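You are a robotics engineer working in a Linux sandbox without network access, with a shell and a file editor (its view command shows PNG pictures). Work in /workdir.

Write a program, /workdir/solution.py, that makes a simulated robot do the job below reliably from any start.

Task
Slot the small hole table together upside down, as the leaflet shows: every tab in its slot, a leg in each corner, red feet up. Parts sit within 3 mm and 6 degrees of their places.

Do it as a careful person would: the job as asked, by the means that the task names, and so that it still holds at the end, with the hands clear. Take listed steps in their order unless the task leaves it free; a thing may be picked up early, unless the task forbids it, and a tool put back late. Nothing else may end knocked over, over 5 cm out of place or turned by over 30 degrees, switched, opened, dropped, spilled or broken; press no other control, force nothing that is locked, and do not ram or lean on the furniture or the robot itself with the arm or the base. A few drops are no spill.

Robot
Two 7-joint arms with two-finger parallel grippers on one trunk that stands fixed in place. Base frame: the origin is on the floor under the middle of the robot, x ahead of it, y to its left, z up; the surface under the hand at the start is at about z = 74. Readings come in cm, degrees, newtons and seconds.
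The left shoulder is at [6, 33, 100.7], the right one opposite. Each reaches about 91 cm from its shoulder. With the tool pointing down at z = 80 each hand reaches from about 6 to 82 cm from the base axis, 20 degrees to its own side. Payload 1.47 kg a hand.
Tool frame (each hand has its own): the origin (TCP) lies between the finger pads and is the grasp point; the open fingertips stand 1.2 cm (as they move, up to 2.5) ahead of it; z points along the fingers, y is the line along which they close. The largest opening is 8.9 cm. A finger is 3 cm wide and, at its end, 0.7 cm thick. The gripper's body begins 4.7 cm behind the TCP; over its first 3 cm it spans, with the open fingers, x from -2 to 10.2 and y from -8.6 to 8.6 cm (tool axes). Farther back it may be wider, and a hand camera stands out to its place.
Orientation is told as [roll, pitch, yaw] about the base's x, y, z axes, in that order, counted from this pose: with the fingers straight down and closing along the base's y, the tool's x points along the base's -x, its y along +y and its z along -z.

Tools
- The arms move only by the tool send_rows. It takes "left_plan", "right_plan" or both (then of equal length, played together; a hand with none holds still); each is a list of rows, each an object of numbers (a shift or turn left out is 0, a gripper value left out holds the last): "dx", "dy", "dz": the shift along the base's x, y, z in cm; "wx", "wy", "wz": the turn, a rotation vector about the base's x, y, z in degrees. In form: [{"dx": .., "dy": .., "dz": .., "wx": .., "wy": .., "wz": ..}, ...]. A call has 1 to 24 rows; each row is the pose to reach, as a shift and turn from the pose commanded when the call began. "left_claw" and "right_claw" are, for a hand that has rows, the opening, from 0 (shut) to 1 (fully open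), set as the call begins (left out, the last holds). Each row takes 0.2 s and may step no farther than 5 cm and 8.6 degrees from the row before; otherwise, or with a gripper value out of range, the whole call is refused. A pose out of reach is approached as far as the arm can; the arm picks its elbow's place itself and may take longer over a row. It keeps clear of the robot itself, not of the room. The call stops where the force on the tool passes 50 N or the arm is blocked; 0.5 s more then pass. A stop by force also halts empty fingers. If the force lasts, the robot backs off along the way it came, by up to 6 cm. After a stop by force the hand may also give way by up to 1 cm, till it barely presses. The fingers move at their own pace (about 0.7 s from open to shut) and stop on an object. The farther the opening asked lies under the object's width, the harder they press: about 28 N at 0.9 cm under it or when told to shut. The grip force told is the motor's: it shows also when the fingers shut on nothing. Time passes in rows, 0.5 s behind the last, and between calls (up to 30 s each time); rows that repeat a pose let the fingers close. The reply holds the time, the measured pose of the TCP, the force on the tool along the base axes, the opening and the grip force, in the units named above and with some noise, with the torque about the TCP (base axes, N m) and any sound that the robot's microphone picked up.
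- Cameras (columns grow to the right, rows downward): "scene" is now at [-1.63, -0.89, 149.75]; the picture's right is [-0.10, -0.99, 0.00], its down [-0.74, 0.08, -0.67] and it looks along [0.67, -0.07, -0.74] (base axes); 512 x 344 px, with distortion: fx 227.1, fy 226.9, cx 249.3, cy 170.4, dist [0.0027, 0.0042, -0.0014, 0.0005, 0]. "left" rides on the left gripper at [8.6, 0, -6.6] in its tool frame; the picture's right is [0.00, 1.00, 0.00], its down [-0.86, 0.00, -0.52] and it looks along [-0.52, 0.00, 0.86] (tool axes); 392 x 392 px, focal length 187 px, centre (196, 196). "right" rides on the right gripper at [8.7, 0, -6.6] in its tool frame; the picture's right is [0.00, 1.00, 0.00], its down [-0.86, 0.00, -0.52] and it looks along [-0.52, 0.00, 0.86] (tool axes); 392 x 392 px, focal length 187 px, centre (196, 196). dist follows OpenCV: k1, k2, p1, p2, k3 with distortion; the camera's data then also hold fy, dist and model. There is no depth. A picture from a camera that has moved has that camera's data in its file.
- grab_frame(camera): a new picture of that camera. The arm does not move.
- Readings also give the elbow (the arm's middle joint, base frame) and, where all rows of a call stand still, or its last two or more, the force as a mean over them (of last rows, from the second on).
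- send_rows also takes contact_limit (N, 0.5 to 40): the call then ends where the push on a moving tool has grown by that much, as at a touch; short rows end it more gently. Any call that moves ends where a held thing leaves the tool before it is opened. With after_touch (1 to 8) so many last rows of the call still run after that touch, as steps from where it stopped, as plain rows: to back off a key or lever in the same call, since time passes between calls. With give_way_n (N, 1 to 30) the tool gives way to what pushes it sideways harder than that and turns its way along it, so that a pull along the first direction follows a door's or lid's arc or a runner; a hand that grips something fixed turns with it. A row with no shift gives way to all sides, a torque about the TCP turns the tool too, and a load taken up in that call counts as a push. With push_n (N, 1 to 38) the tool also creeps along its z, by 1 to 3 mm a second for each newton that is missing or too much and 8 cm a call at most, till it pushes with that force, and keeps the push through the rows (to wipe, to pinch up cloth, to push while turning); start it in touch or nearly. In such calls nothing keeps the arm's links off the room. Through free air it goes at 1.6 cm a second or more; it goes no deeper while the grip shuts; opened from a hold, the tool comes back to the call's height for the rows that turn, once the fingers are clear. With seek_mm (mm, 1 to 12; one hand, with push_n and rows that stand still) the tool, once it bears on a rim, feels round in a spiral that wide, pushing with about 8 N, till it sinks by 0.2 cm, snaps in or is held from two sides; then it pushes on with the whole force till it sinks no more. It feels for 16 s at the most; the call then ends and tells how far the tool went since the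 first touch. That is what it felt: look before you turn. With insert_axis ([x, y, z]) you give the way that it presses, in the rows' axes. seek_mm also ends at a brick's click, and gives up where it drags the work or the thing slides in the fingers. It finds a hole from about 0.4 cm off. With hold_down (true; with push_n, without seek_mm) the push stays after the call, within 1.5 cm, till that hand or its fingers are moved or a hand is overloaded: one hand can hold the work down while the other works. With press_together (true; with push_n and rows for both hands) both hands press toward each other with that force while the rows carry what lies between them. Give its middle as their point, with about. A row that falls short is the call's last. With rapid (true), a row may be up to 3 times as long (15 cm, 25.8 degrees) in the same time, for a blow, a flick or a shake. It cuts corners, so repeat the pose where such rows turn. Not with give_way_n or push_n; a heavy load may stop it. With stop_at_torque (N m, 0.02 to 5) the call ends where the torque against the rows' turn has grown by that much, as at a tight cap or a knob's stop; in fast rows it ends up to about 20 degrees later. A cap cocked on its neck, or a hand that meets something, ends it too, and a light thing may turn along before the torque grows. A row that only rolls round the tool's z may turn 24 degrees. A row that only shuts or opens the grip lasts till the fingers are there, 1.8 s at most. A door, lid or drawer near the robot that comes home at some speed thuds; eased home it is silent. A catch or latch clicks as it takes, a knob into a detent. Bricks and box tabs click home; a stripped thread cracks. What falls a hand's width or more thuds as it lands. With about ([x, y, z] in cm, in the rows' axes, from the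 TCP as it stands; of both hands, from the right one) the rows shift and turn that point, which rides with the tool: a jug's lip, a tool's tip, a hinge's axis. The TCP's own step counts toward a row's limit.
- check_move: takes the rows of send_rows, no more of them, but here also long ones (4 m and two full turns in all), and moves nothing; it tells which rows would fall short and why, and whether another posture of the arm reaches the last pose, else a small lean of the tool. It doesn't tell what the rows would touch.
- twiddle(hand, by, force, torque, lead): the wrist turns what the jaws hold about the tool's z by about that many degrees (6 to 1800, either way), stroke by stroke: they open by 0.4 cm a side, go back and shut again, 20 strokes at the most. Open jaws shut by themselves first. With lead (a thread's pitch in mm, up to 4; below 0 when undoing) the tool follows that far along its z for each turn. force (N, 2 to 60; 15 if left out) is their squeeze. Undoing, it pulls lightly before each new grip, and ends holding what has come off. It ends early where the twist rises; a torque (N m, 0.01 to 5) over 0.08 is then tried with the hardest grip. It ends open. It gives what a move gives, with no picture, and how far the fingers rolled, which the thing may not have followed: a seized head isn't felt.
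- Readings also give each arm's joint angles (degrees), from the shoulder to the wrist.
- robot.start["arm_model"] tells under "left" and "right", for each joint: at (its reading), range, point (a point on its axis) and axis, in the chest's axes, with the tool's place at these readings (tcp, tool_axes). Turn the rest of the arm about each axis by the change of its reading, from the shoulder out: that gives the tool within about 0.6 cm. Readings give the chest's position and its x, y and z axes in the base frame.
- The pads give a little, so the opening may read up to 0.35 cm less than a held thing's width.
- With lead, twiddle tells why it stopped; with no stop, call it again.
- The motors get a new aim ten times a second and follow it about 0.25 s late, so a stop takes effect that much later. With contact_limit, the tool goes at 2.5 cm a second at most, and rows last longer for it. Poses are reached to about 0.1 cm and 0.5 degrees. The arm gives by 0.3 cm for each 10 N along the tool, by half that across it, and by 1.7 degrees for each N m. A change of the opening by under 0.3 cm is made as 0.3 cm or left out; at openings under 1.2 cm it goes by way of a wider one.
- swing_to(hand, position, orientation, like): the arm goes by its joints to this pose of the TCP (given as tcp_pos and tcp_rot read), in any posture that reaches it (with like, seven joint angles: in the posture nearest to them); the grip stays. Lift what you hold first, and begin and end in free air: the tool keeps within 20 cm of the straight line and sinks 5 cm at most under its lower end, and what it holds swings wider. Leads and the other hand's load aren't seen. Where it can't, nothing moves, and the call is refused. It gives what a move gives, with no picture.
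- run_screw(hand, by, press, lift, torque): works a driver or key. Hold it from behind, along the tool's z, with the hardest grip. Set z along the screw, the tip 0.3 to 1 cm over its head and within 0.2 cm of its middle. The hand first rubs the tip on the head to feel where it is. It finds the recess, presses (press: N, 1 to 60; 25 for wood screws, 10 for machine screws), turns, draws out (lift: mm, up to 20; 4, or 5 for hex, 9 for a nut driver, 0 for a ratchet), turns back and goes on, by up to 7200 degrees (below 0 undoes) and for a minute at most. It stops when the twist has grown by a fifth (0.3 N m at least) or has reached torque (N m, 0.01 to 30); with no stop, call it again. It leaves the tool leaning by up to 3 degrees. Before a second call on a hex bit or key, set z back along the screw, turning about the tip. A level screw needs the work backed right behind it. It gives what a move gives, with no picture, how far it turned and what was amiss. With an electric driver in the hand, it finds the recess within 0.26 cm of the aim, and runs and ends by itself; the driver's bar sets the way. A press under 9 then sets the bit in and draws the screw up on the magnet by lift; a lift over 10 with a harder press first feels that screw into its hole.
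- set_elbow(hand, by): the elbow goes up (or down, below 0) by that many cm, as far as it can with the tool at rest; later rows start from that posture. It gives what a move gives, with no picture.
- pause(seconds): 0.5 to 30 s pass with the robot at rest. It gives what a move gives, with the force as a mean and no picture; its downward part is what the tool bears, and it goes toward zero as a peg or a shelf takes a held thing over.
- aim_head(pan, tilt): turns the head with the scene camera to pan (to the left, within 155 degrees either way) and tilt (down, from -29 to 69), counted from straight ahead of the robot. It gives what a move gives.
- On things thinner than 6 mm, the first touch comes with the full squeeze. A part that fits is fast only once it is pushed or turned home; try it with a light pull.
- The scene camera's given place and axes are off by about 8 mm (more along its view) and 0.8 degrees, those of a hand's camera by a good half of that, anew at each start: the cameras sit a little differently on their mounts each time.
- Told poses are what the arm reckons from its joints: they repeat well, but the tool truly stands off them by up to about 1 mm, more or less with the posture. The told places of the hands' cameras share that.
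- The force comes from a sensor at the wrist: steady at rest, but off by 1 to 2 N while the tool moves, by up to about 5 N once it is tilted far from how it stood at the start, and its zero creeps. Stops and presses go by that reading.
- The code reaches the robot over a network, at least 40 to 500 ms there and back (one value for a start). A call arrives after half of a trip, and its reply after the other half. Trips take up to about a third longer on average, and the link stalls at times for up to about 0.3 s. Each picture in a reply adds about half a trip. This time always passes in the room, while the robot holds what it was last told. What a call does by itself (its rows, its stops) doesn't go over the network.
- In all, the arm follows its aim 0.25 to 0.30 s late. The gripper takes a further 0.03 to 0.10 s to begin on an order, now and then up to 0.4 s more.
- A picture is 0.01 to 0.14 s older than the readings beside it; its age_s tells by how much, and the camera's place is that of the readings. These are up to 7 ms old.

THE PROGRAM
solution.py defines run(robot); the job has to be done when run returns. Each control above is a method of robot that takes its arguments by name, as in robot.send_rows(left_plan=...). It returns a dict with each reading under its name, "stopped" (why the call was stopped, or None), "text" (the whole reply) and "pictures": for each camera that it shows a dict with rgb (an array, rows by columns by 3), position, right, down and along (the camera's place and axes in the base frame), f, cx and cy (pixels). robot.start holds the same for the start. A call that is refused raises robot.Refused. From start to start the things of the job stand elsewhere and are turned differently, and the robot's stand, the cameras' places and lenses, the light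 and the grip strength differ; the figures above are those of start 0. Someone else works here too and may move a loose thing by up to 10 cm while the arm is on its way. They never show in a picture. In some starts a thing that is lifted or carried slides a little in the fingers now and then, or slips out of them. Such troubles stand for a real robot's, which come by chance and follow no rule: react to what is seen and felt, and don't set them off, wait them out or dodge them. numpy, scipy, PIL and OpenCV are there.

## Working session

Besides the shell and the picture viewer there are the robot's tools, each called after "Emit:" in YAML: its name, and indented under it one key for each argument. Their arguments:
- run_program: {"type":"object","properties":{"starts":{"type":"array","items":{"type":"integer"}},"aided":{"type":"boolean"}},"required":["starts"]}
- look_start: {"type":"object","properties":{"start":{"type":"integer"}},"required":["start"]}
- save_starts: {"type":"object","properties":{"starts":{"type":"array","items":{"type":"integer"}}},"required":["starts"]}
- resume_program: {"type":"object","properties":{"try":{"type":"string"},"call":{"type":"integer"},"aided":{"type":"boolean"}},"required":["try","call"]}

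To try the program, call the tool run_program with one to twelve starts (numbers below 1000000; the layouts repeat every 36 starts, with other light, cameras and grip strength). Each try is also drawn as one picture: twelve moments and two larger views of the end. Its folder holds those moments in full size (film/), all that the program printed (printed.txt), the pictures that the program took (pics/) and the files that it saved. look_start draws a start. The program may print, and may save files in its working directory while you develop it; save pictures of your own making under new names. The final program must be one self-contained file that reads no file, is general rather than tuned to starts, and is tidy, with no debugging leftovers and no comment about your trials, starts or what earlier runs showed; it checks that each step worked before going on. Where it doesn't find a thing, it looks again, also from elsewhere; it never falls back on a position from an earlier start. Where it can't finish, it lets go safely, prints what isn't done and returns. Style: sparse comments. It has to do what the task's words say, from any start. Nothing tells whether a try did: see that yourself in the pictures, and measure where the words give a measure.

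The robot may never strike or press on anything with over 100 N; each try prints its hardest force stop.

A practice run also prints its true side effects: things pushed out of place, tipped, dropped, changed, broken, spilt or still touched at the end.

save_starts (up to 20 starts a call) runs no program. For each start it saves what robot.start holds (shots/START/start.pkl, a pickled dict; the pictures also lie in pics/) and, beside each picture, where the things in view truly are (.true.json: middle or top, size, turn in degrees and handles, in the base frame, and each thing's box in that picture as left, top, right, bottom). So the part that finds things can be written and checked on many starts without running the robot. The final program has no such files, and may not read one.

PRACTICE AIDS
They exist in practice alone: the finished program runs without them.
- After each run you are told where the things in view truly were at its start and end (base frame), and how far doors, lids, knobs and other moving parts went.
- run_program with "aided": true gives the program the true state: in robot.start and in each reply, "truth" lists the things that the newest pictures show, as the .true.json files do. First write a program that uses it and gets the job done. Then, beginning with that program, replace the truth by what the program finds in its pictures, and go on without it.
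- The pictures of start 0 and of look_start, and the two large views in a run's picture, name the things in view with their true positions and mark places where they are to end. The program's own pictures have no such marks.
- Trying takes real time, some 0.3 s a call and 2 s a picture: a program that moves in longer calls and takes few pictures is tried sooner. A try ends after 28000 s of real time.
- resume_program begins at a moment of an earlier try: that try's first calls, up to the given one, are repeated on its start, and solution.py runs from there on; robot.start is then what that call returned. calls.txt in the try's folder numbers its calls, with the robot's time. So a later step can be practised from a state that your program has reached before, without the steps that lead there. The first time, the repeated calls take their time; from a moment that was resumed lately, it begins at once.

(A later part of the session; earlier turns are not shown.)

```bash
cd /workdir && cat src/20_arm.py src/25_grasps.py
```

```text
# ---------------------------------------------------------------- arms

ROW_KEYS = ('dx', 'dy', 'dz', 'wx', 'wy', 'wz')
FULL_OPENING = 8.9
ARM_LENGTH, WRIST_BACK, WRIST_ASIDE = 64.9, 24.7, 7.6
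CAMERA = frame(-8.6, 0, 6.6)


class Trouble(Exception):
    """A step that can't be done as things stand."""


class Slipped(Trouble):
    def __init__(self, part):
        super().__init__(f'a {part.kind} slipped out of the fingers')
        self.part = part


class Hand:
    def __init__(self, robot, side):
        self.robot, self.side = robot, side
        self.outward = 1 if side == 'left' else -1
        self.shoulder = np.add(robot.start['chest position'], robot.start['arm_model'][side]['point'][0])
        self.home = frame(*self.shoulder[:2] + (32, 15 * self.outward), TABLE + 38, 180 + 20 * self.outward)
        self.mount = np.zeros(6)
        self.held = self.grasp = None
        self.read(robot.start)
        self.aim = self.pose

    def read(self, reply):
        roll, tilt, yaw = reply[self.side + '_tcp_rot']
        self.pose = frame(*reply[self.side + '_tcp_pos'], yaw, tilt, roll)
        self.force = np.array(reply[self.side + '_contact_force'])
        self.torque = np.array(reply[self.side + '_torque'])  # dev
        self.width = reply[self.side + '_grip_width']
        self.joints = np.array(reply[self.side + '_joint angles'])  # dev
        self.stopped = reply['stopped']
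        if self.held and self.width < self.grasp.width / 2:
            part, self.held, self.aim = self.load(), None, self.pose
            raise Slipped(part)

    def bearing(self, pose):
        x, y, _ = apply(pose, (0, 0, WRIST_BACK)) - self.shoulder
        return np.degrees(np.arctan2(y, x))

    def reserve(self, pose):
        """How far inside its reach the arm is at a pose; below 0 outside, or where the wrist would wind up."""
        x, y, z = apply(inverse(pose), self.shoulder) - (0, 0, WRIST_BACK)
        stretch = np.hypot(z, np.hypot(x, y) - WRIST_ASIDE)
        winding = abs(wrap(heading(pose) - self.bearing(pose) - 180))
        return min(ARM_LENGTH - stretch, stretch - 22, (125 - winding) / 3)

    def ease(self, pose):
        """0 where the hand works freely at and above a pose, less near its limits."""
        if pose[2, 2] < 0.2:
            return -np.inf
        reserve = min(self.reserve(pose), self.reserve(shifted(pose, z=7)))
        return min(reserve - 5, 0) / 1.5 if reserve > 1 else -np.inf

    def way(self, start, goal, step=4.5, turn=8):
        """Poses from start to goal; the hand turns the way round that doesn't wind up its wrist."""
        ends = np.array([np.r_[pose[:3, 3], angles(pose)] for pose in (start, goal)])
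        if np.linalg.norm(turn_between(start, goal)) > 30:
            for end, pose in zip(ends, (start, goal)):
                end[3] = self.bearing(pose) + (end[3] - self.bearing(pose)) % 360
        else:
            ends[1, 3:] = ends[0, 3:] + wrap(ends[1, 3:] - ends[0, 3:])
        for count in itertools.count(max(1, int(np.ceil(distance(start, goal) / step)))):
            poses = [frame(*values) for values in np.linspace(*ends, count + 1)]
            if all(np.linalg.norm(turn_between(*pair)) <= turn for pair in zip(poses, poses[1:])):
                return poses[1:]

    def play(self, poses, opening=None, **options):
        """Goes through poses, counted from the last aim. Returns whether it got through."""
        if opening is not None and not self.held:
            options[self.side + '_claw'] = min(1.0, opening / FULL_OPENING)
        for first in range(0, len(poses), 24):
            rows = [np.r_[(pose - self.aim)[:3, 3], turn_between(self.aim, pose)] for pose in poses[first:first + 24]]
            options[self.side + '_plan'] = [dict(zip(ROW_KEYS, row.tolist())) for row in rows]
            self.read(self.robot.send_rows(**options))
            self.aim = self.pose if self.stopped else poses[first + len(rows) - 1]
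            if self.stopped:
                return False
        return True

    def move(self, *goals, step=4.5, opening=None, **options):
        """Goes along straight lines, starting in free air."""
        self.aim = self.pose
        ends = (self.aim,) + goals
        poses = [pose for start, end in zip(ends, goals) for pose in self.way(start, end, step) + [end]]
        # The motors take whole steps of 1 mm and half a degree.
        last = frame(*self.aim[:3, 3] + np.round((poses[-1] - self.aim)[:3, 3], 1))
        turn = np.round(2 * turn_between(self.aim, poses[-1])) / 2
        last[:3, :3] = Rotation.from_rotvec(turn, degrees=True).as_matrix() @ self.aim[:3, :3]
        return self.play(poses[:-2] + [last, last], opening, **options)

    def at(self, pose):
        return distance(self.pose, pose) < 0.4 and np.linalg.norm(turn_between(self.pose, pose)) < 2

    def swing(self, goal):
        """Goes by the joints into the posture with the elbow up."""
        yaw, tilt, roll = angles(goal).tolist()
        like = [-self.outward * self.bearing(goal) - 20, 30, 35, 100, -25, 60, 0]
        self.read(self.robot.swing_to(hand=self.side, position=goal[:3, 3].tolist(),
                                      orientation=[roll, tilt, yaw], like=[float(a) for a in like]))
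        self.aim = self.pose

    def grip(self, opening):
        self.play([self.aim], opening)

    def rest(self, seconds=0.5):
        self.read(self.robot.pause(seconds=seconds))

    def load(self):
        """The held part in the base frame."""
        return Part(self.held.kind, self.pose @ self.held.pose)

    def boxes(self, pose=None):
        boxes = list(gripper_boxes(self.width)) + ([self.held.box] if self.held else [])
        return carried(self.pose if pose is None else pose, boxes)

    def look(self):
        picture = self.robot.grab_frame(camera=self.side)['pictures'][self.side]
        return View(picture, self.mount, carried(self.pose, gripper_boxes(self.width)[1:]))

    def viewpoint(self, target, yaw, tilt, away):
        """A pose from which the camera sees target, moved toward or away from the shoulder as far as needed."""
        pose = frame(*target, yaw, tilt) @ frame(tilt=-25) @ frame(z=away) @ frame(tilt=25) @ inverse(CAMERA)
        inward = (self.shoulder - pose[:3, 3])[:2]
        for step in sorted(range(-14, 40), key=abs):
            moved = shifted(pose, *step * inward / np.linalg.norm(inward))
            if self.reserve(moved) > 2:
                return moved
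        return None



# ---------------------------------------------------------------- grasps

# The hand's pose on a part before and after the fingers close.
Grasp = collections.namedtuple('Grasp', 'pose hold width opening cost')
Plan = collections.namedtuple('Plan', 'merit part hand start grasp end blocking')
NO_PLAN = -8


def seat_of(kind, place):
    x, y, yaw = place
    return frame(x, y, LEG_BODY + FOOT if kind == 'leg' else STRIP_BODY, yaw)


def alike(kind, pose):
    """The poses in which a part looks the same."""
    return [pose @ frame(yaw=yaw) for yaw in range(0, 360, 90 if kind == 'leg' else 180)]


def nearest_alike(kind, pose, to):
    return min(alike(kind, pose), key=lambda other: np.linalg.norm(turn_between(other, to)))


def misfit(part, seat):
    """How far the part's lower edge lies from its place in a seat, and by what angle the part is turned."""
    seat = nearest_alike(part.kind, seat, part.pose)
    half_x, _, half_z = part.box[3, :3]
    ends = [(x, 0, -2 * half_z) for x in (half_x / 2, -half_x / 2)]
    return (np.linalg.norm(apply(part.pose, ends) - apply(seat, ends), axis=1).max(),
            np.linalg.norm(turn_between(seat, part.pose)))


def sits_in(part, seat, lean=20):
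    shift, angle = misfit(part, seat)
    return shift < 0.35 and angle < (6 if part.kind == 'leg' else lean)


def way_out(hand_pose):
    """The steepest direction in which the fingers slide off what lies between them."""
    up = (0, 0, 1) - hand_pose[2, 1] * hand_pose[:3, 1]
    return up / np.linalg.norm(up)


def fitting_grasps(kind):
    """Grasps from above on a part that stands upright."""
    if kind == 'leg':
        holds = [(frame(max(0, tilt - 45) / 15, 0, -1.4, tilt=tilt), abs(tilt - 15) / 15) for tilt in (15, 0, 30, 45, 60)]
        return [Grasp(hold, hold, LEG_SIDE, 6.5, cost) for hold, cost in holds]
    holds = [(frame(x, 0, -0.6, tilt=tilt), abs(tilt - 25) / 12 + abs(x) / 2)
             for tilt, x in ((25, 0), (35, 0), (15, -1.5), (45, 0), (35, 2), (45, 2), (25, -2), (45, 4))]
    return [Grasp(hold, hold, STRIP_THICK, 2.2, cost) for hold, cost in holds]


def rescue_grasps(kind):
    """Grasps at either end of a part that may lie anyhow. A twisted one turns it as the fingers close."""
    found = []
    if kind == 'leg':
        for tilt, depth, twist in itertools.product((-60, -45, -30, 0, 25, 50, 75), (3, 1.4), (0, -25, 25)):
            hold = frame(0.9 * np.sign(tilt), 0, -depth, tilt=tilt)
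            cost = abs(twist) / 12 + (depth < 2) + abs(tilt) / 60
            found.append(Grasp(frame(yaw=twist) @ hold, hold, LEG_SIDE, 7.2 if twist else 6, cost))
    else:
        styles = ((0.6, 25, 2.2), (0.6, 0, 2.2), (0.6, 45, 2.2), (0.6, 10, 1.3), (-1.3, 0, 2.2))
        for x, (depth, tilt, opening), twist in itertools.product((0, -3, 3, -6, 6), styles, (0, -25, 25)):
            pad, hand = frame(x, 0, -1), frame(z=1 - depth, tilt=tilt)
            cost = abs(x) / 2.5 + abs(twist) / 15 + 2 * (depth < 0) + (opening < 2) + abs(tilt - 15) / 30
            found.append(Grasp(pad @ frame(roll=twist) @ hand, pad @ hand, STRIP_THICK, opening + abs(twist) / 20, cost))
    flip = frame(z=-(LEG_BODY + FOOT if kind == 'leg' else STRIP_BODY), roll=180)
    return found + [grasp._replace(pose=flip @ grasp.pose, hold=flip @ grasp.hold) for grasp in found]


def edge_grasps(kind):
    """Grasps across a strip that lies flat, with the fingertips just short of it."""
    _, tab, half, *_ = STRIPS[kind]
    found = []
    for (x, tilt), yaw in itertools.product(((0, 0), (0, 15), (2.6, 0), (-2.6, 0), (tab, 0), (-tab, 0)), (0, 180)):
        beside_tab = abs(abs(x) - tab)
        if abs(x) < 6 and not 0.1 < beside_tab < half + 1.9:
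            width = STRIP_BODY + TAB * (beside_tab < half)
            across = frame(x, 0, -width / 2, roll=90) @ frame(z=0.5, yaw=yaw)
            hold = across @ frame(tilt / 20, tilt=tilt) @ frame(-tilt / 10, 0, fingertip(width + 1.5))
            found.append(Grasp(hold, hold, width, width + 1.5, x ** 2 / 6 + tilt / 5))
    return found


def straightening_grasps():
    holds = [frame(x, 0, 1, tilt=tilt) for x in (0, -2, 2) for tilt in (25, 45, 10)]
    return [Grasp(hold, hold, STRIP_THICK, 3.2, index / 10) for index, hold in enumerate(holds)]


def by_edges(grasp):
    return grasp.width > LEG_SIDE
```

```bash
cd /workdir && cat src/30_scene.py
```

```text
# ---------------------------------------------------------------- what stands where

TABLE_TOP = box(frame(z=TABLE), (20, 130), (-120, 120), (-5, 0))


class Scene:
    """What is known of the kit and the table, and the plans that follow from it."""

    def __init__(self, hands):
        self.hands = hands
        self.plate = None
        self.fitted = []
        self.loose = []
        self.missing = []
        self.crooked = []
        self.slots = []
        self.furniture = [TABLE_TOP]
        self.area = self.room = None

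    def assembly(self):
        return [self.plate] + [Part(kind, self.plate.pose @ seat) for kind, seat in self.fitted]

    def parts(self):
        return (self.assembly() if self.plate else []) + self.loose

    def obstacles(self, *but):
        return [part.box for part in self.parts()
                if not any(part.kind == other.kind and distance(part.pose, other.pose) < 0.8 for other in but)]

    def rack_boxes(self):
        boxes = []
        for slot in self.slots:
            bar, foot = 6 if 'long' in slot.kind else 7.75, shifted(slot.pose, z=-RACK_TOP)
            boxes += [box(foot, (x - 0.6, x + 0.6), (-1.7, 1.7), (0, 2.3)) for x in (-bar, bar)]
            boxes.append(box(foot, (-bar, bar), (-1.7, 1.7), (0, 0.5)))
        return boxes

    def loose_legs(self, but=None):
        return [part for part in self.loose if part.kind == 'leg' and part.upright and part is not but]

    def open_seats(self, kind):
        seats = [seat_of(kind, place) for place in STEPS[kind]]
        return [seat for seat in seats if all(distance(seat, taken) > 1 for _, taken in self.fitted)]

    def astray(self, part):
        over_plate = box(self.plate.pose, *((-half, half) for half in PLATE_HALF), (0, 15))
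        return not part.upright or clearance([part.box], [over_plate]) < 0

    def seat(self, part):
        """Books a part that was seen as fitted, if it sits in an open seat."""
        for seat in self.open_seats(part.kind):
            if sits_in(part, self.plate.pose @ seat):
                self.fitted.append((part.kind, seat))
                if not sits_in(part, self.plate.pose @ seat, 2.5):
                    self.crooked.append((part.kind, seat))
                return True
        return False

    def map_table(self, views):
        """Maps the bare table, and takes what stands behind the plate for a wall."""
        self.area = Area.around(self.plate.pose, 50, 0.5)
        self.room = self.area.bare_table(views, self.obstacles() + self.rack_boxes())
        self.furniture = [TABLE_TOP] + self.rack_boxes()
        x, y = self.plate.pose[:2, 3]
        for side in np.arange(y - 20, y + 21, 4):
            ahead = np.c_[np.arange(x + 14, x + 46), np.full(32, side)]
            for foot in ahead[~self.on_table(ahead)][:1]:
                self.furniture.append(box(frame(*foot, TABLE, tilt=15), (1, 6), (-2, 2), (0, 25)))

    def on_table(self, points):
        filled = cv2.morphologyEx((self.room > 0).astype(np.float32), cv2.MORPH_CLOSE, np.ones((11, 11)))
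        return self.area.value(filled, points) > 0.5

    def room_for(self, part, hand_pose, opening):
        """The loose legs in the way of the hand at that pose, or None if something else is."""
        legs, gripper = self.loose_legs(part), carried(hand_pose, gripper_boxes(opening))
        if clearance(gripper, self.obstacles(part, *legs) + self.furniture) < 0.2:
            return None
        return [leg for leg in legs if distance(leg.pose, hand_pose) < 35 and clearance(gripper, [leg.box]) < 0.6]

    def ways_to_hold(self, part, grasps=None):
        """Plans, as yet without an end, for taking a part; the best come first."""
        ways = []
        grasps = grasps or fitting_grasps(part.kind)
        for hand, pose, grasp in itertools.product(self.hands, alike(part.kind, part.pose), grasps):
            ease = hand.ease(pose @ grasp.pose)
            blocking = self.room_for(part, pose @ grasp.pose, grasp.opening) if ease > -np.inf else None
            if blocking is not None:
                ways.append(Plan(ease - grasp.cost - 3 * len(blocking), part, hand, pose, grasp, None, blocking))
        return sorted(ways, key=lambda way: -way.merit)

    def best_plan(self, ways, target, check_room=True):
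        """The best of the ways that also bring the part to target, or None."""
        plans = [way._replace(merit=way.merit + way.hand.ease(end @ way.grasp.hold), end=end)
                 for way in ways for end in alike(way.part.kind, target)]
        best = None
        for plan in sorted(plans, key=lambda plan: -plan.merit):
            if plan.merit <= (best.merit if best else -np.inf):
                break
            blocking = self.room_for(plan.part, plan.end @ plan.grasp.hold, plan.grasp.opening) if check_room else []
            if blocking is not None and (best is None or plan.merit - 3 * len(blocking) > best.merit):
                best = plan._replace(merit=plan.merit - 3 * len(blocking), blocking=plan.blocking + blocking)
        return best

    def pairing(self, ways, seats, plate_pose, check_room=True):
        """Shares out parts, given by their ways to hold, among seats: a merit, and seats with plans."""
        plans = [[self.best_plan(options, plate_pose @ seat, check_room) for seat in seats] for options in ways]
        merits = np.array([[max(plan.merit, NO_PLAN + 1) if plan else NO_PLAN for plan in row] for row in plans])
        pairs = list(zip(*linear_sum_assignment(merits, maximize=True)))
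        return sum(merits[pair] for pair in pairs), [(seats[j], plans[i][j]) for i, j in pairs]

    def corridor(self, goal):
        """The plate's boxes on its way to a goal."""
        shift = (goal - self.plate.pose)[:2, 3]
        return [Part('plate', shifted(self.plate.pose, *share * shift)).box for share in np.linspace(0.2, 1, 5)]

    def working_place(self):
        """Where the plate should lie for the arms to reach all its open seats."""
        ways = {kind: [self.ways_to_hold(part) for part in self.loose if part.kind == kind] for kind in STRIPS}
        leg_holds = [[pose @ grasp.hold for pose in alike('leg', seat) for grasp in fitting_grasps('leg')[::2]]
                     for seat in self.open_seats('leg')]

        def merit(pose):
            if not any(ways.values()):
                return sum(max([NO_PLAN] + [hand.ease(pose @ hold) for hand in self.hands for hold in holds])
                           for holds in leg_holds)
            return sum(self.pairing(options, self.open_seats(kind), pose, False)[0]
                       for kind, options in ways.items() if options)

        start, legs = self.plate.pose, self.loose_legs()
        fixed = self.rack_boxes() + [part.box for part in self.loose if part.kind != 'leg']
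        best, best_merit = start, merit(start) + 3
        snug = min(0.6, clearance([self.plate.box], fixed) - 0.05)
        inner = [(i * (PLATE_HALF[0] - 2), j * (PLATE_HALF[1] - 2), 0) for i in (-1, 0, 1) for j in (-1, 0, 1)]
        for x, y in itertools.product(range(-24, 7, 2), np.arange(-12, 12.1, 1.5)):
            goal, effort = shifted(start, x, y), 0.15 * np.hypot(x, y)
            if -effort < best_merit:
                continue
            corridor = self.corridor(goal)
            bare = min(self.area.value(self.room, apply(step, inner)).min() for step in corridor)
            if bare < 1 or clearance(corridor, fixed) < snug:
                continue
            value = merit(goal) - effort - sum(clearance(corridor, [leg.box]) < 2 for leg in legs)
            if value > best_merit:
                best, best_merit = goal, value
        return best

    def free_spots(self, part, roll, keep_clear):
        """Poses, with their merits, in which a part so rolled rests on the bare table."""
        shape = Part(part.kind, frame(roll=roll)).box
        reach = np.abs(shape[:3, :3]) @ shape[3, :3]
        resting = frame(*(0, 0, TABLE + reach[2]) - shape[:3, 3], roll=roll)
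        corners = [(i * max(reach[0] - 2, 0), j * max(reach[1] - 2, 0), 0) for i in (-1, 0, 1) for j in (-1, 1)]
        others = self.obstacles(part) + self.furniture[1:] + list(keep_clear)
        points = self.area.points[::4, ::4][self.room[::4, ::4] > 4]
        spots = []
        for point, yaw in itertools.product(points, range(0, 360 if roll else 90 if part.kind == 'leg' else 180, 45)):
            place = frame(*point, 0, yaw)
            bare = self.area.value(self.room, apply(place, corners)).min()
            gap = clearance([Part(part.kind, place @ resting).box], others) if bare > 4 else 0
            if gap > 1.5:
                tight = (bare < 5) + (gap < 2.5)
                merit = min(gap, 7) + min(bare, 8) / 2 - 3 * tight - np.linalg.norm(point - part.centre[:2]) / 12
                spots.append((merit, place @ resting))
        return sorted(spots, key=lambda spot: -spot[0])

    def prospect(self, part, pose):
        """How well a part could be dealt with from another pose."""
        resting, part.pose = part.pose, pose
        if part.upright:
            plans = [self.pairing([self.ways_to_hold(part)], self.open_seats(part.kind), self.plate.pose)[1][0][1]]
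        elif part.kind == 'leg':
            plans = self.ways_to_hold(part, [grasp for grasp in rescue_grasps('leg') if grasp.pose[2, 2] > 0.6])
        else:
            plans = self.ways_to_hold(Part(part.kind, pose @ frame(roll=90 - angles(pose)[2] % 180)), edge_grasps(part.kind))
        part.pose = resting
        return plans[0].merit if plans and plans[0] else -np.inf

    def parking_plan(self, ways, roll=0, keep_clear=(), look_ahead=True):
        """A plan to set a part on the bare table, standing or rolled onto its side, or None."""
        ways = [way for way in ways if not way.blocking
                and any((end @ way.grasp.hold)[2, 2] > 0.2 for end in alike(way.part.kind, frame(roll=roll)))][:40]
        best, best_merit = None, -np.inf
        for merit, pose in self.free_spots(ways[0].part, roll, keep_clear)[:1500] if ways else ():
            if merit + ways[0].merit <= best_merit:
                break
            plan = self.best_plan(ways, pose)
            if plan is None or plan.blocking:
                continue
            merit += plan.merit
            if look_ahead and merit > best_merit:
                merit += self.prospect(plan.part, pose)
            if merit > best_merit:
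                best, best_merit = plan, merit
        return best

    def handover_plan(self, way):
        """A plan by which the other hand takes a strip, held by its edges in that way, by its faces; or None."""
        kind, giver = way.part.kind, way.hand
        taker = next(hand for hand in self.hands if hand is not giver)
        fingers = gripper_boxes(way.grasp.opening)
        takings = []
        for turn, x, tilt in itertools.product((0, 180), np.arange(-7, 7.1, 0.5), (0, 15, 30)):
            hold = frame(x, 0, -0.6, tilt=tilt)
            grasp = Grasp(hold, hold, STRIP_THICK, 2.2, abs(x) / 2 + abs(tilt - 15) / 30)
            if clearance(carried(frame(yaw=turn) @ hold, gripper_boxes(2.2)), carried(way.grasp.hold, fingers)) > 1.3:
                takings.append((turn, grasp))
        takings = sorted(takings, key=lambda taking: taking[1].cost)[:12]
        obstacles, best = self.obstacles(way.part) + self.furniture, None
        for x, y, z, yaw, roll in itertools.product((44, 52), (0, -8, 8), (12, 20), range(0, 360, 15), (-45, 45)):
            pose = frame(x, y, TABLE + z, yaw, roll=roll)
            giving = pose @ way.grasp.hold
            ease = giver.ease(giving) - z / 20 - abs(y) / 20
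            for turn, grasp in takings if ease > -np.inf else ():
                taking = pose @ frame(yaw=turn) @ grasp.hold
                apart = giver.outward * (giving - taking)[1, 2]
                merit = ease + taker.ease(taking) - grasp.cost + 2 * apart
                if apart > 0.6 and merit > (best.merit if best else -np.inf) and clearance(
                        np.vstack([carried(giving, fingers), carried(taking, fingers)]), obstacles) > 2:
                    best = Plan(merit, Part(kind, pose), taker, pose @ frame(yaw=turn), grasp, None, [])
        return best
```

```bash
cd /workdir && sed -n 1,330p src/31_job.py
```

```text
# ---------------------------------------------------------------- the job

STIFFNESS = 21.0
PATIENCE = 24

# Heights above its seat at which a part may catch on something. It rests on the first
# when it is set down 1 cm nearer the plate's middle along the axes in ASIDE.
RIMS = {'long rib': (0.5,), 'cross rib': (4.5, 2.25, 0.5), 'long apron': (5.0, 4.5, 0.5),
        'short apron': (5.0, 4.5, 0.5), 'leg': (4.5,)}
ASIDE = {'long rib': (0, 1), 'cross rib': (1, 1), 'long apron': (0, 1), 'short apron': (1, 0), 'leg': (1, 1)}


class DeadEnd(Exception):
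    """The job can't be finished."""


def search_patterns():
    """Sweeps across a part's seat, as shifts and turns, that widen until it finds its way in."""
    for x, turn, reach in ((0, 0, 0.2), (0.1, 0, 0.2), (-0.1, 0, 0.2), (0, 0.6, 0.2), (0, -0.6, 0.2),
                           (0.2, 0, 0.3), (-0.2, 0, 0.3), (0.1, 0.6, 0.3), (-0.1, -0.6, 0.3),
                           (0.1, -0.6, 0.3), (-0.1, 0.6, 0.3), (0.3, 0, 0.3), (-0.3, 0, 0.3)):
        yield [frame(x, 0, 0.3, turn)] + [frame(x, y * reach, 0, turn) for y in (0, 0.5, 1, 0.5, 0, -0.5, -1, -0.5, 0)]


class Job(Scene):
    def __init__(self, robot):
        super().__init__([Hand(robot, side) for side in ('left', 'right')])
        self.robot = robot
        self.busy = self.hands[0]
        self.doubt = None
        self.done = False
        self.moves = collections.Counter()
        self.chance = np.random.default_rng(0)

    # Moving about

    def holder(self):
        return next((hand for hand in self.hands if hand.held), None)

    def use(self, hand):
        """Sends every other empty hand out of the way."""
        for other in self.hands:
            if other is not hand and not other.held and not other.at(other.home):
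                self.travel(other, other.home, FULL_OPENING)
        self.busy = hand or self.busy

    def travel(self, hand, goal, opening=None):
        """Up, across and down. A load passes as low as it can, an empty hand above all parts."""
        obstacles = self.obstacles() + [TABLE_TOP] + [b for other in self.hands if other is not hand for b in other.boxes()]
        across, lowest = np.hypot(*(goal - hand.pose)[:2, 3]), min(hand.pose[2, 3], goal[2, 3])
        if across < 0.6 and np.linalg.norm(turn_between(hand.pose, goal)) < 3:
            obstacles = []
        elif across > 8 and not hand.held:
            lowest = max(lowest, TABLE + 16)
        for z in np.arange(lowest, TABLE + 35, 1.5).tolist() + [TABLE + 35]:
            start, end = (shifted(pose, z=max(0, z - pose[2, 3])) for pose in (hand.pose, goal))
            if all(clearance(hand.boxes(pose), obstacles) > 1.2 for pose in [start] + hand.way(start, end, 2)):
                break
        if distance(hand.pose, start) > 0.1 and not hand.move(start, step=3):
            raise Trouble('the hand met something on its way up')
        through = hand.move(end, opening=opening)
        if through and not hand.at(end):
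            hs(hand, '   SWING to %s from' % show(end))
            hand.move(shifted(hand.pose, z=max(0, TABLE + 25 - hand.pose[2, 3])))
            hand.swing(shifted(end, z=max(0, TABLE + 25 - end[2, 3])))
            through = hand.move(end)
        if through and distance(end, goal) > 0.1:
            through = hand.move(goal, step=2.5, contact_limit=12)
        if not (through and hand.at(goal)):
            hs(hand, '   SHORT of %s at' % show(goal))
            raise Trouble('the hand could not get to where it was going')

    def withdraw(self):
        """Takes the hands out of whatever they are among."""
        for hand in sorted(self.hands, key=lambda hand: bool(hand.held)):
            if hand.pose[2, 3] < TABLE + 24:
                hand.move(hand.pose, opening=max(2.2, hand.width + 1))
                clear = shifted(hand.pose, *6 * way_out(hand.pose))
                hand.move(clear, shifted(clear, z=max(0, TABLE + 18 - clear[2, 3])), step=2)

    def look_at(self, hand, target, yaw=180, tilt=25, away=28):
        pose = hand.viewpoint(np.maximum(target, (40, -60, 0)), yaw, tilt, away)
        if pose is None:
            return []
        self.use(hand)
        self.travel(hand, shifted(pose, z=max(0, TABLE + (24 if hand.held else 16) - pose[2, 3])), FULL_OPENING)
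        view = hand.look()
        view.blockers += [hand.load().box] if hand.held else []
        return [view]

    def look_around(self, spot, away=25):
        """Views of a spot from above and from several sides."""
        hand = self.holder() or min(self.hands, key=lambda hand: abs(hand.shoulder[1] - spot[1]))
        target = np.r_[spot[:2], TABLE + 3]
        return [view for x, y, tilt in ((0, -11, 30), (0, 0, 25), (0, 11, 30), (10, 0, 20), (0, 0, 55))
                for view in self.look_at(hand, target + (x, y, 0), 180, tilt, away)]

    # Finding the kit

    def unfold(self):
        for hand in self.hands:
            above = shifted(hand.pose, z=max(0, hand.home[2, 3] - hand.pose[2, 3]))
            hand.move(above, frame(*hand.home[:3, 3], *angles(above)), opening=FULL_OPENING)
        for hand in self.hands:
            hand.swing(hand.home)

    def plate_guesses(self):
        for pan in (0, 25, -25):
            self.use(None)
            self.robot.aim_head(pan=pan, tilt=45)
            view = View(self.robot.grab_frame(camera='scene')['pictures']['scene'])
            area = Area((30, 95), (-50, 50), 0.4)
            yield area.search([view], PLATE_TOP, top_outline('plate'), range(0, 180, 3), 1, 2)[0][0]
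        for y in (0, 20, -20):
            yield frame(60, y, TABLE)

    def calibrate(self, hand):
        """Views of the plate from all round, which also tell how the hand's camera sits."""
        for _ in range(3):
            views, plates = [], []
            for x, y, turn, tilt, away in ((0, 0, 0, 30, 30), (0, 0, -90, 30, 27), (0, 0, -50, 0, 27),
                                           (-4, 0, 45, 15, 28), (-8, 8, 0, 10, 34), (0, 14, 0, 30, 28)):
                target = self.plate.pose[:3, 3] + (x, y * hand.outward, 0)
                for view in self.look_at(hand, target, 180 + turn * hand.outward, tilt, away):
                    views.append(view)
                    plates.append(find_plate([view], Area.around(self.plate.pose, 16), spread=(1, 1, 1, 5, 1, 1)))
                if not any(plates):
                    return []
            plates = [plate for plate in plates if plate]
            mount, self.plate, support = calibrate(plates)
            log('mount', mount, show(self.plate.pose), support, len(plates))
            if len(plates) >= 4 and support > 0.75:
                hand.mount[:] = mount
                return views
            self.plate = Part('plate', frame(*plates[-1].pose[:2, 3], PLATE_TOP, heading(plates[-1].pose)))
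        return []

    def survey(self):
        self.unfold()
        for guess in self.plate_guesses():
            self.plate, views = Part('plate', guess), []
            for hand in self.hands:
                seen = self.calibrate(hand)
                if not seen:
                    break
                views += seen
                for x, y, tilt, away in ((0, 28, 30, 28), (6, 28, 35, 42), (-14, 28, 10, 36), (-20, 8, 20, 32)):
                    views += self.look_at(hand, self.plate.pose[:3, 3] + (x, y * hand.outward, 0), 180, tilt, away)
            else:
                break
        else:
            raise DeadEnd('the plate was not found')
        legs = find_standing_legs(views)
        strips = find_upright_strips(views, Area.around(self.plate.pose, 45), TABLE + RACK_TOP, STRIPS, 12,
                                     [leg.box for leg in legs])
        self.slots = [Part(strip.kind, strip.pose) for strip in strips]
        for kind, places in STEPS.items():
            found = sorted((part for part in legs + strips if part.kind == kind), key=lambda part: -part.support)
            self.loose += found[:len(places)]
            self.missing += [Part(kind, self.plate.pose) for _ in places[len(found):]]
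        self.map_table(views)
        log(*[f'{p.kind} {show(p.pose)[:4]} {p.support:.2f}' for p in self.loose], 'missing', [p.kind for p in self.missing])
        keep('survey', dict(views=[slim(v) for v in views], room=self.room))

    def follow_plate(self, views):
        """Updates the plate from views. Returns whether they showed it."""
        blockers = [part.box for part in self.loose + [hand.load() for hand in self.hands if hand.held]]
        plate = refine(self.plate, views, blockers, (0.5, 0.5, 0.03, 3, 0, 0), fitted=self.fitted)
        log('   plate', show(plate.pose)[:4], round(plate.support, 2), plate.count)
        if plate.support < 0.65 or plate.count < 40:
            plate = find_plate(views, Area.around(self.plate.pose, 28), blockers, fitted=self.fitted,
                               yaws=heading(self.plate.pose) + np.arange(-60, 61, 2))
            log('   PLATE SEARCHED', plate and show(plate.pose))
        if plate:
            self.plate = Part('plate', shifted(plate.pose, z=PLATE_TOP - plate.pose[2, 3]))
        return bool(plate)

    def review(self, views, spot):
        """Counts the loose parts near a spot as missing if they don't show where they were."""
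        for part in list(self.loose):
            if np.linalg.norm((part.centre - spot)[:2]) < 20:
                spread = (0.3, 0.3, 0.03, 3, 0, 3 * (part.kind != 'leg')) if part.upright else (0.3, 0.3, 0.3, 2, 2, 2)
                seen = refit(part, views, self.obstacles(part), spread)
                log('   review', part.kind, show(inverse(part.pose) @ seen.pose), round(seen.support, 2), seen.count)
                if seen.support > 0.55:
                    part.pose = seen.pose
                elif sum(len(sight.edges) for sight in seen.sights) > 100:
                    self.loose.remove(part)
                    self.missing.append(part)

    def recognise(self, views, spot):
        """Finds as many of the missing parts as show near a spot."""
        while self.missing:
            found = []
            for kind in {part.kind for part in self.missing}:
                hints = [part for part in self.missing + self.slots if part.kind == kind]
                hints += [Part(kind, self.plate.pose @ seat) for seat in self.open_seats(kind)]
                found += Stray(kind, views, self.parts(), self.on_table).find(spot, hints)
                keep('search%04d' % self.robot.n, dict(views=[slim(v) for v in views], known=[bare(p) for p in self.parts()], kind=kind, spot=spot, hints=[bare(p) for p in hints], area=self.area.__dict__, room=self.room))
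            part = max(found, key=lambda part: part.merit, default=None)
            log('   FOUND', part and (part.kind, show(part.pose), round(part.support, 2), part.counts, round(part.merit, 2)))
            if part is None:
                return
            self.missing.remove(min((lost for lost in self.missing if lost.kind == part.kind),
                                    key=lambda lost: distance(lost.pose, part.pose)))
            if not self.seat(part):
                self.loose.append(part)

    def look_over(self, views):
        """Checks the fitted parts: those that lean count as crooked, those out of their seats as missing."""
        self.crooked = []
        for part in self.assembly()[1:]:
            seen = refit(part, views, self.obstacles(part), (0.2, 0.2, 0.2, 2, 2, 2))
            log('   check', part.kind, np.round(misfit(seen, part.pose), 2), round(seen.support, 2), seen.count)
            if sum(len(sight.edges) for sight in seen.sights) > 100:
                self.fitted = [entry for entry in self.fitted if distance(self.plate.pose @ entry[1], part.pose) > 1]
                if seen.support < 0.35 or not self.seat(seen):
                    self.missing.append(part)

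    def take_stock(self, spot):
        """Looks round a spot, and then farther afield, until the plate and all parts are accounted for."""
        grid = self.area.points[8::28, 8::28].reshape(-1, 2)
        grid = [np.r_[point, TABLE] for point in grid[self.on_table(grid)] if np.linalg.norm(point) < 95]
        plate_seen = False
        for away in (25, 33):
            visited, places = [], [spot]
            while places:
                views = self.look_around(places[0], away)
                visited.append(places[0])
                if views:
                    plate_seen |= self.follow_plate(views)
                    self.review(views, places[0])
                    if plate_seen and np.linalg.norm((places[0] - self.plate.centre)[:2]) < 16:
                        self.look_over(views)
                    self.recognise(views, places[0])
                wanted = [self.plate] * (not plate_seen) + self.missing
                if not wanted:
                    return
                places = sorted([wanted[0].centre] + grid, key=lambda place: np.linalg.norm(place - wanted[0].centre))
                places = [place for place in places if np.linalg.norm((visited - place)[:, :2], axis=1).min() > 8]
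        raise DeadEnd(f'a {wanted[0].kind} was not found')

    # Handling

    def grasp(self, plan):
        """Closes the hand on a part, looking at it on the way in."""
        part, hand, pose, grasp = plan.part, plan.hand, plan.start, plan.grasp
        log('take', part.kind, hand.side, show(pose), 'grasp', show(grasp.pose), 'merit', round(plan.merit, 1))
        spread = (0.4, 0.4, 0.01, 3, 0, 0) if part.upright else (0.3, 0.3, 0.2, 1.5, 1.5, 1.5)
        self.use(hand)
        for away in (6, 0):
            for _ in range(3):
                goal = shifted(pose @ grasp.pose, *away * way_out(pose @ grasp.pose))
                if away:
                    self.travel(hand, goal, grasp.opening)
                elif not hand.move(goal, step=2.5, contact_limit=8):
                    hs(hand, '   met')
                    if distance(hand.pose, goal) > 0.6:
                        raise Trouble(f'the fingers met something beside the {part.kind}')
                hand.rest()
                seen = refit(Part(part.kind, pose), [hand.look()], self.obstacles(part), spread)
                log('   seen', show(inverse(pose) @ seen.pose), round(seen.support, 2), seen.count, 'F', hand.force)
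                if seen.support < 0.4:
                    raise Trouble(f'the {part.kind} was no longer there')
                shift = distance(seen.pose, pose)
                pose = part.pose = seen.pose
                if shift < (0.3 if away else 0.2):
                    break
        if by_edges(grasp) and not hand.move(hand.pose @ frame(z=-1.4), step=0.15, contact_limit=3):
            hand.move(hand.pose @ frame(z=0.1))
        free = hand.force
        hand.grip(0)
        for _ in range(2):
            sideways = (hand.force - free) @ hand.pose[:3, 1]
            hs(hand, '   gripped %.1f' % sideways)
            if abs(sideways) > 3 and not by_edges(grasp):
                hand.move(hand.pose @ frame(y=np.sign(sideways) * 0.2), opening=grasp.width + 1)
                hand.grip(0)
        if abs(hand.width - grasp.width) > min(0.7, 0.6 * grasp.width):
            raise Trouble(f'the fingers missed the {part.kind}')
        offset = inverse(hand.pose) @ pose @ grasp.pose
        hand.held = Part(part.kind, frame(offset[0, 3], 0, offset[2, 3], tilt=angles(offset)[1]) @ inverse(grasp.hold))
        hand.grasp = grasp

    def take(self, plan):
        hand = plan.hand
        self.grasp(plan)
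        self.loose.remove(plan.part)
        if not hand.move(shifted(hand.pose, *2 * way_out(hand.pose)), step=1, contact_limit=20):
            self.loose.append(self.let_go(hand))
            raise Trouble(f'the {plan.part.kind} did not come free')

    def let_go(self, hand):
        """Opens a little first, so that a strip that sways stays upright, and draws off."""
        part, hand.held = hand.load(), None
        if hand.grasp.width == STRIP_THICK:
            hand.grip(0.8)
        hand.grip(hand.grasp.width + 1.4)
        hand.move(shifted(hand.pose, *4.5 * way_out(hand.pose)), step=1.5)
        return part

    def set_down(self, hand, depth, force=4):
        """Lowers the hand gently, by depth at most. Returns whether it touched."""
        touched = not hand.move(shifted(hand.pose, z=-depth), step=0.15, contact_limit=force)
        hs(hand, '   down')
        return touched

    def check_grip(self, hand, view):
        """Updates the held part's place in the fingers from the hand's own picture."""
        spread, reaches = (0.2, 0.05, 0.02, 0.3, 0.3, 0.02), (4, 3, 2, 1.5)
        if hand.held.kind == 'leg':
            spread, reaches = (0.3, 0.05, 0.05, 0.5, 0.5, 0.2), (8, 5, 3, 2, 1.5)
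        elif by_edges(hand.grasp):
            spread, reaches = (0.4, 0.2, 0.1, 4, 0.5, 3), (8, 5, 3, 2, 1.5)
        seen = refine(hand.load(), [view], (), spread, reaches)
        log('   grip', show(inverse(hand.load().pose) @ seen.pose), round(seen.support, 2), seen.count)
        hand.held.pose = inverse(hand.pose) @ seen.pose
        return seen.support

    def line_up(self, hand, place):
        """Holds the part at a place that is counted from the plate, going by the camera."""
        for _ in range(4):
            self.travel(hand, self.plate.pose @ place @ inverse(hand.held.pose))
            hand.rest()
            view = hand.look()
            self.check_grip(hand, view)
            stash(self, hand, view)
            if not self.follow_plate([view]):
```

```bash
cd /workdir && sed -n 330,640p src/31_job.py; cat devtail.py; cat t13.py
```

```text
            if not self.follow_plate([view]):
                raise Trouble('the plate did not show')
            log('   miss', show(inverse(self.plate.pose @ place) @ hand.load().pose))
            if distance(self.plate.pose @ place, hand.load().pose) < 0.35:
                return
        raise Trouble(f'the {hand.held.kind} could not be lined up')

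    def sound(self, hand, seat):
        """Sets the part down beside its seat to feel how low it hangs in the fingers."""
        kind = hand.held.kind
        x, y = np.where(seat[:2, 3] > 0, -1, 1) * ASIDE[kind]
        landing = shifted(seat, x, y, RIMS[kind][0])
        self.line_up(hand, shifted(landing, z=1.6))
        if not self.set_down(hand, 2.6):
            raise Trouble(f'the {kind} touched nothing')
        level = (self.plate.pose @ landing)[2, 3]
        if kind != 'leg' and abs(hand.load().pose[2, 3] - level) > 0.2:
            # A firmer push turns a strip that hangs askew until it rests on both sides.
            self.set_down(hand, 1.5, 11)
        log('   SAG', round(hand.load().pose[2, 3] - level, 2))
        hand.held.pose = inverse(hand.pose) @ shifted(hand.load().pose, z=level - hand.load().pose[2, 3])
        hand.move(shifted(hand.pose, z=0.7))

    def feel_in(self, hand, target):
        """Lowers the part into its seat under a light load, sweeping it wherever it catches."""
        kind, free, patterns = hand.held.kind, hand.force, search_patterns()
        to_hand, offset, aim = inverse(hand.held.pose), frame(), RIMS[kind][0] + 0.7
        home, caught = 0.2, False
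        outward = np.sign((target - self.plate.pose)[:3, 3] @ target[:3, 1]) * ('apron' in kind)

        def pose(height, shift):
            return target @ frame(y=0.2 * outward * (height > 1), z=height) @ shift @ to_hand

        hand.move(pose(aim, offset))
        for _ in range(50):
            height, load = hand.load().pose[2, 3] - target[2, 3], hand.force[2] - free[2]
            log('     ', show(inverse(target) @ hand.load().pose @ frame(z=-5)) + [0, 0, 5, 0, 0, 0], 'F', (hand.force - free) @ target[:3, :3], 'aim', round(aim, 2), (hand.stopped or '')[:30])
            if load < 3:
                stops = [rim + gap for rim in RIMS[kind] for gap in (0.25, -0.25) if rim + gap < aim - 0.2]
                lower = max(stops + [0.15]) if aim > 0.5 else aim - (5.5 - load) / STIFFNESS
                if lower < -1.2:
                    break
                poses = [pose(z, offset) for z in np.linspace(aim, lower, int((aim - lower) / 0.5) + 2)[1:]]
                through = hand.play(poses + poses[-1:], **({'contact_limit': 12} if aim - lower > 0.6 else {}))
                aim = lower if through else hand.load().pose[2, 3] - target[2, 3]
            elif height < home:
                return height > -0.3
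            elif load > 10:
                aim += (load - 5.5) / STIFFNESS
                hand.play([pose(aim, offset)] * 2)
            else:
                sweep = next(patterns, None)
                if sweep is None:
                    break
                if height < 0.8 and not caught:
                    home, caught = min(home, height - 0.3), True
                offset = sweep[-1]
                hand.play([pose(aim, shift) for shift in sweep + [offset]])
        return False

    def inspect(self, hand, part):
        """The part that the hand has just let go of, as it shows from one side."""
        poses = [shifted(hand.pose, *side * hand.pose[:2, 1], 4) for side in (-7, 7)]
        self.travel(hand, max(poses, key=hand.reserve), FULL_OPENING)
        hand.rest()
        view = hand.look()
        self.follow_plate([view])
        spread = (0.3, 0.3, 0.3, 2, 0.7, 0.7) if part.kind == 'leg' else (0.3, 0.3, 0.3, 2, 2, 3)
        return refine(part, [view], self.obstacles(part), spread, (6, 4, 3, 2, 1.5))

    def fit_part(self, seat, plan):
        hand, kind = plan.hand, plan.part.kind
        seat = nearest_alike(kind, seat, inverse(self.plate.pose) @ plan.end)
        legs_in = len(self.open_seats('leg')) < len(STEPS['leg'])
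        self.take(plan)
        for _ in range(3):
            if kind == 'leg' or not legs_in:
                self.sound(hand, seat)
            self.line_up(hand, shifted(seat, *seat[:2, 3] * 0.04 * (legs_in and kind != 'leg'), RIMS[kind][0] + 0.7))
            if self.feel_in(hand, self.plate.pose @ seat):
                break
            log('   RETRY')
            height = (hand.load().pose - self.plate.pose @ seat)[2, 3]
            hand.move(shifted(hand.pose, z=RIMS[kind][0] + 1.6 - height), step=1)
        else:
            raise Trouble(f'the {kind} did not go into its seat')
        part = hand.load()
        self.loose.append(part)
        self.let_go(hand)
        seen = self.inspect(hand, part)
        log('   FITTED', kind, show(inverse(self.plate.pose @ seat) @ seen.pose @ frame(z=-2.25)) + [0, 0, 2.25, 0, 0, 0], round(seen.support, 2), seen.count)
        self.loose.remove(part)
        if seen.support < 0.5 or not sits_in(seen, self.plate.pose @ seat, 4):
            self.missing.append(part)
        else:
            self.fitted.append((kind, seat))

    def park(self, plan):
        """Carries out a plan that ends on the bare table."""
        hand, kind = plan.hand, plan.part.kind
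        log('park at', show(plan.end))
        if not hand.held:
            self.take(plan)
        self.travel(hand, shifted(plan.end, z=3) @ inverse(hand.held.pose))
        if not self.set_down(hand, 4.5, 4 if kind == 'leg' else 10):
            self.room[np.linalg.norm(self.area.points - hand.load().centre[:2], axis=2) < 4] = 0
            raise Trouble(f'the {kind} touched nothing')
        part = Part(kind, plan.end)
        (self.loose if part.upright else self.missing).append(part)
        self.let_go(hand)

    def set_aside(self, hand):
        """Sets down the part that a hand holds."""
        part = hand.load()
        ways = [Plan(0, part, hand, part.pose, hand.grasp, None, [])]
        plan = None if by_edges(hand.grasp) else self.parking_plan(ways) or self.parking_plan(ways, look_ahead=False)
        plan = plan or self.parking_plan(ways, 90, look_ahead=False) or self.parking_plan(ways, 135, look_ahead=False)
        if plan is None:
            raise DeadEnd(f'there was no place to set a {part.kind} down')
        self.park(plan)

    def hand_over(self, way, offer):
        """Picks up a flat strip by its edges and passes it to the other hand."""
        giver, kind = way.hand, way.part.kind
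        log('hand over at', show(offer.part.pose))
        self.take(way)
        self.travel(giver, offer.part.pose @ inverse(giver.held.pose))
        giver.rest()
        if self.check_grip(giver, giver.look()) < 0.45:
            raise Trouble(f'the {kind} swung round in the fingers')
        self.grasp(offer._replace(part=giver.load(), start=nearest_alike(kind, giver.load().pose, offer.start)))
        giver.held = None
        giver.grip(way.grasp.opening)
        giver.move(giver.pose @ frame(z=9), step=1.5)
        self.use(offer.hand)

    def varied(self, grasps):
        """Grasps in an order that changes more, the longer the work has been stuck."""
        spread = max(0, self.moves[len(self.fitted)] - 3) / 2
        return [grasp._replace(cost=grasp.cost + spread * self.chance.random()) for grasp in grasps]

    def rescue(self, part):
        """One move toward getting a part to stand on the bare table, within reach."""
        log('RESCUE', part.kind, show(part.pose))
        if clearance([part.box], self.obstacles(part)) < -1.5:
            self.loose.remove(part)
            return self.missing.append(part)
        ways = self.ways_to_hold(part, self.varied(rescue_grasps(part.kind)))
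        plan = self.parking_plan(ways)
        if plan:
            return self.park(plan)
        flat = [] if part.kind == 'leg' else self.ways_to_hold(part, self.varied(edge_grasps(part.kind)))
        for way in [way for way in flat if not way.blocking][:6]:
            offer = self.handover_plan(way)
            if offer:
                return self.hand_over(way, offer)
        plan = self.parking_plan(flat, 90) or self.parking_plan(ways, 90 if part.kind == 'leg' else 135)
        if plan:
            return self.park(plan)
        for way in flat + ways:
            if way.blocking:
                return self.clear_away(way.blocking[0])
        raise Trouble(f'the fingers had no room at a {part.kind}')

    def clear_away(self, leg, keep_clear=()):
        plan = self.parking_plan(self.ways_to_hold(leg), keep_clear=keep_clear, look_ahead=False)
        if plan is None:
            raise Trouble('a leg stood in the way')
        self.park(plan)

    def straighten(self, kind, seat):
        """Closes the fingers on a strip that leans in its slots."""
        ways = self.ways_to_hold(Part(kind, self.plate.pose @ seat), straightening_grasps())
        log('STRAIGHTEN', kind, len(ways))
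        if not ways:
            raise Trouble(f'a {kind} leaned where no hand could get at it')
        hand, grasp = ways[0].hand, ways[0].grasp
        if ways[0].blocking:
            return self.clear_away(ways[0].blocking[0])
        place = inverse(self.plate.pose) @ ways[0].start @ grasp.pose
        self.use(hand)
        self.travel(hand, shifted(self.plate.pose @ place, z=5), grasp.opening)
        hand.rest()
        if not self.follow_plate([hand.look()]):
            raise Trouble('the plate did not show')
        self.travel(hand, self.plate.pose @ place)
        for opening in (0, 0.8, 1.8):
            hand.grip(opening)
        hand.move(shifted(hand.pose, z=4), step=1.5)
        self.doubt = self.plate.centre

    def drag_plate(self, goal):
        """Draws the plate along by a strip that stands in it."""
        log('drag to', show(goal)[:4])
        shift = (goal - self.plate.pose)[:2, 3]
        ways = [way._replace(merit=way.merit + way.hand.ease(shifted(way.start @ way.grasp.hold, *shift)))
                for part in self.assembly() if part.kind in STRIPS for way in self.ways_to_hold(part)]
        plan = max(ways, key=lambda way: way.merit, default=None)
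        if plan is None or plan.merit == -np.inf:
            raise Trouble('the plate could not be drawn nearer')
        if plan.blocking:
            return self.clear_away(plan.blocking[0], self.corridor(goal))
        hand = plan.hand
        self.grasp(plan)
        try:
            end = shifted(hand.aim, *shift, -0.1)
            eased = shifted(end, *-0.2 * shift / np.linalg.norm(shift))
            hand.play(hand.way(hand.aim, end, 0.8) + [end, end, eased, eased])
            hs(hand, '   dragged')
            self.plate = Part('plate', shifted(self.plate.pose, *(hand.load().pose - plan.part.pose)[:2, 3]))
            self.let_go(hand)
        except Slipped:
            raise Trouble('the plate was not drawn along') from None
        if not self.follow_plate([hand.look()]):
            raise Trouble('the plate did not show')

    # The steps

    def advance(self, kind):
        """Fits a part of that kind, or makes a move that this needs first."""
        parts, seats = [part for part in self.loose if part.kind == kind], self.open_seats(kind)
        pairs = self.pairing([self.ways_to_hold(part) for part in parts], seats, self.plate.pose)[1]
        pairs = [(seat, plan) for seat, plan in pairs if plan]
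        if not pairs:
            return self.rescue(parts[0])
        seat, plan = max(pairs, key=lambda pair: pair[1].merit)
        if plan.blocking:
            return self.clear_away(plan.blocking[0])
        self.fit_part(seat, plan)

    def check_work(self):
        views = self.look_around(self.plate.centre)
        if not self.follow_plate(views):
            raise Trouble('the plate did not show')
        self.look_over(views)
        keep('final', dict(views=[slim(v) for v in views], plate=self.plate.pose))
        self.done = not (self.missing or self.crooked)

    def step(self):
        if self.doubt is not None or self.missing:
            self.withdraw()
            self.take_stock(self.missing[0].centre if self.missing else self.doubt)
            self.doubt = None
        checkpoint(self)
        if self.holder():
            return self.unload()
        for part in self.loose:
            if self.astray(part):
                return self.rescue(part)
        if self.crooked:
            return self.straighten(*self.crooked.pop())
        kind = next((kind for kind in STEPS if self.open_seats(kind)), None)
        if kind is None:
            return self.check_work()
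        goal = self.working_place()
        if distance(goal, self.plate.pose) > 1:
            corridor = self.corridor(goal)
            for leg in self.loose_legs():
                if clearance(corridor, [leg.box]) < 2:
                    return self.clear_away(leg, corridor)
            if self.fitted:
                return self.drag_plate(goal)
        self.advance(kind)

    def work(self):
        last = 'no move brought it further'
        while not self.done:
            self.moves[len(self.fitted)] += 1
            if self.moves[len(self.fitted)] > PATIENCE:
                raise DeadEnd(last)
            try:
                self.step() if self.area else self.survey()
            except (Trouble, self.robot.Refused) as trouble:
                log('TROUBLE', trouble)
                print('Setback:', trouble)
                last, self.doubt = str(trouble), self.busy.pose[:3, 3]
                if isinstance(trouble, Slipped):
                    self.missing.append(trouble.part)

    def leave(self):
        """Sets down whatever is held and takes the hands clear."""
        for move in (self.withdraw, self.unload, self.unload_on_plate, self.withdraw, lambda: self.use(None)):
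            try:
                move()
            except (Trouble, DeadEnd, self.robot.Refused) as trouble:
                print('Setback:', trouble)

    def unload(self):
        if self.holder():
            self.set_aside(self.holder())

    def unload_on_plate(self):
        hand = self.holder()
        if hand:
            self.travel(hand, shifted(hand.pose, *self.plate.centre + (0, 0, 20) - hand.load().centre))
            if self.set_down(hand, 21):
                self.let_go(hand)


def run(robot):
    job = make_job(robot)
    try:
        job.work()
    except DeadEnd as reason:
        log('GAVE UP', reason)
        undone = [f'{len(job.open_seats(kind))} x {kind}' for kind in STEPS if job.open_seats(kind)]
        print(f'Not done: {", ".join(undone) or "the last check"} ({reason}).')
    else:
        log('DONE')
        print('The table is assembled.')
    job.leave()

# ---- dev helpers
import pickle
np.set_printoptions(precision=2,suppress=True,linewidth=200)
LOG=open('log.txt','a',buffering=1)
def log(*a): print(*a,file=LOG)
def show(p): return np.r_[p[:3,3],angles(p)]
def keep(name,o): pickle.dump(o,open(name+'.pkl','wb'))
def hs(h,tag=''): log(tag,show(h.pose),'F',h.force,'T',h.torque,'w',h.width,(h.stopped or '')[:110])
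def slim(v): return dict(v.__dict__,rgb=v.rgb.astype(np.uint8),mount=v.mount.copy(),directions=None)
STASH=[0]
def stash(job,hand,view):
    STASH[0]+=1
    keep('look%03d'%STASH[0],dict(view=slim(view),plate=job.plate.pose,fitted=list(job.fitted),loose=[(p.kind,p.pose) for p in job.loose],held=hand.held and (hand.held.kind,hand.held.pose),hand=hand.pose))
import copy
RESUME=None
class Counted:
    def __init__(s,r,n=0): s.r,s.n,s.start,s.Refused=r,n,r.start,r.Refused
    def __getattr__(s,k):
        f=getattr(s.r,k)
        def g(**a):
            s.n+=1; s.hook(k,a); return f(**a)
        return g
    def hook(s,k,a): pass
def bare(p): return p and (p.kind,p.pose.copy())
def checkpoint(j):
    n=j.robot.n; log('== call',n)
    keep('state%04d'%n,dict(n=n,start={k:j.robot.start[k] for k in j.robot.start if k!='pictures'},plate=bare(j.plate),fitted=list(j.fitted),loose=[bare(p) for p in j.loose],slots=[bare(p) for p in j.slots],missing=[bare(p) for p in j.missing],furniture=j.furniture,
        area=j.area.__dict__,room=j.room,hands=[dict({k:v for k,v in h.__dict__.items() if k not in('robot','move')},held=bare(h.held),grasp=h.grasp and tuple(h.grasp)) for h in j.hands]))
def restore(robot,f):
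    d=pickle.load(open(f,'rb')); robot.start=d['start']; robot.n=d['n']; j=Job(robot)
    j.plate=Part(*d['plate']); j.fitted=d['fitted']; j.furniture=d['furniture']
    j.loose,j.slots,j.missing=([Part(*p) for p in d[k]] for k in ('loose','slots','missing'))
    j.area=Area.__new__(Area); j.area.__dict__=d['area']; j.room=d['room']
    for h,v in zip(j.hands,d['hands']): h.__dict__.update(v); h.held=h.held and Part(*h.held); h.grasp=h.grasp and Grasp(*h.grasp)
    return j
def make_job(robot):
    robot=Counted(robot)
    return restore(robot,RESUME) if RESUME else Job(robot)
from lib import *
v=handview('runs/021_start24/pics/178_left.png',np.array([ 0.02,0.07,-0.18,-0.12,-0.2,-0.35]),2.2)
s=refit(Part('cross rib',frame(61.91,-13.27,79.39,-179.95)),[v],(),(0.4,0.4,0.01,3,0,0)); print(show(s.pose),s.support,s.count)
J=state('runs/022_start41/state0933.pkl'); d=pk('runs/022_start41/final.pkl'); J.plate.pose=d['plate']
J.look_over([unslim(v) for v in d['views']]); print(len(J.fitted),[k for k,_ in J.crooked],J.missing)
for p in J.assembly()[5:9]: print(p.kind,len(J.ways_to_hold(p,straightening_grasps())))
J=state('runs/022_start62/state0412.pkl'); p=J.loose[-1]; w=J.ways_to_hold(p,edge_grasps(p.kind)); print(p.kind,len(w),[bool(J.handover_plan(x)) for x in w])
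J=state('runs/022_start40/state0362.pkl'); h=J.holder(); p=h.load(); g=edge_grasps(p.kind)[0]; t=time.time(); pl=J.parking_plan([Plan(0,p,h,p.pose,g,None,[])],90,look_ahead=False); print(pl and show(pl.end),time.time()-t)
```

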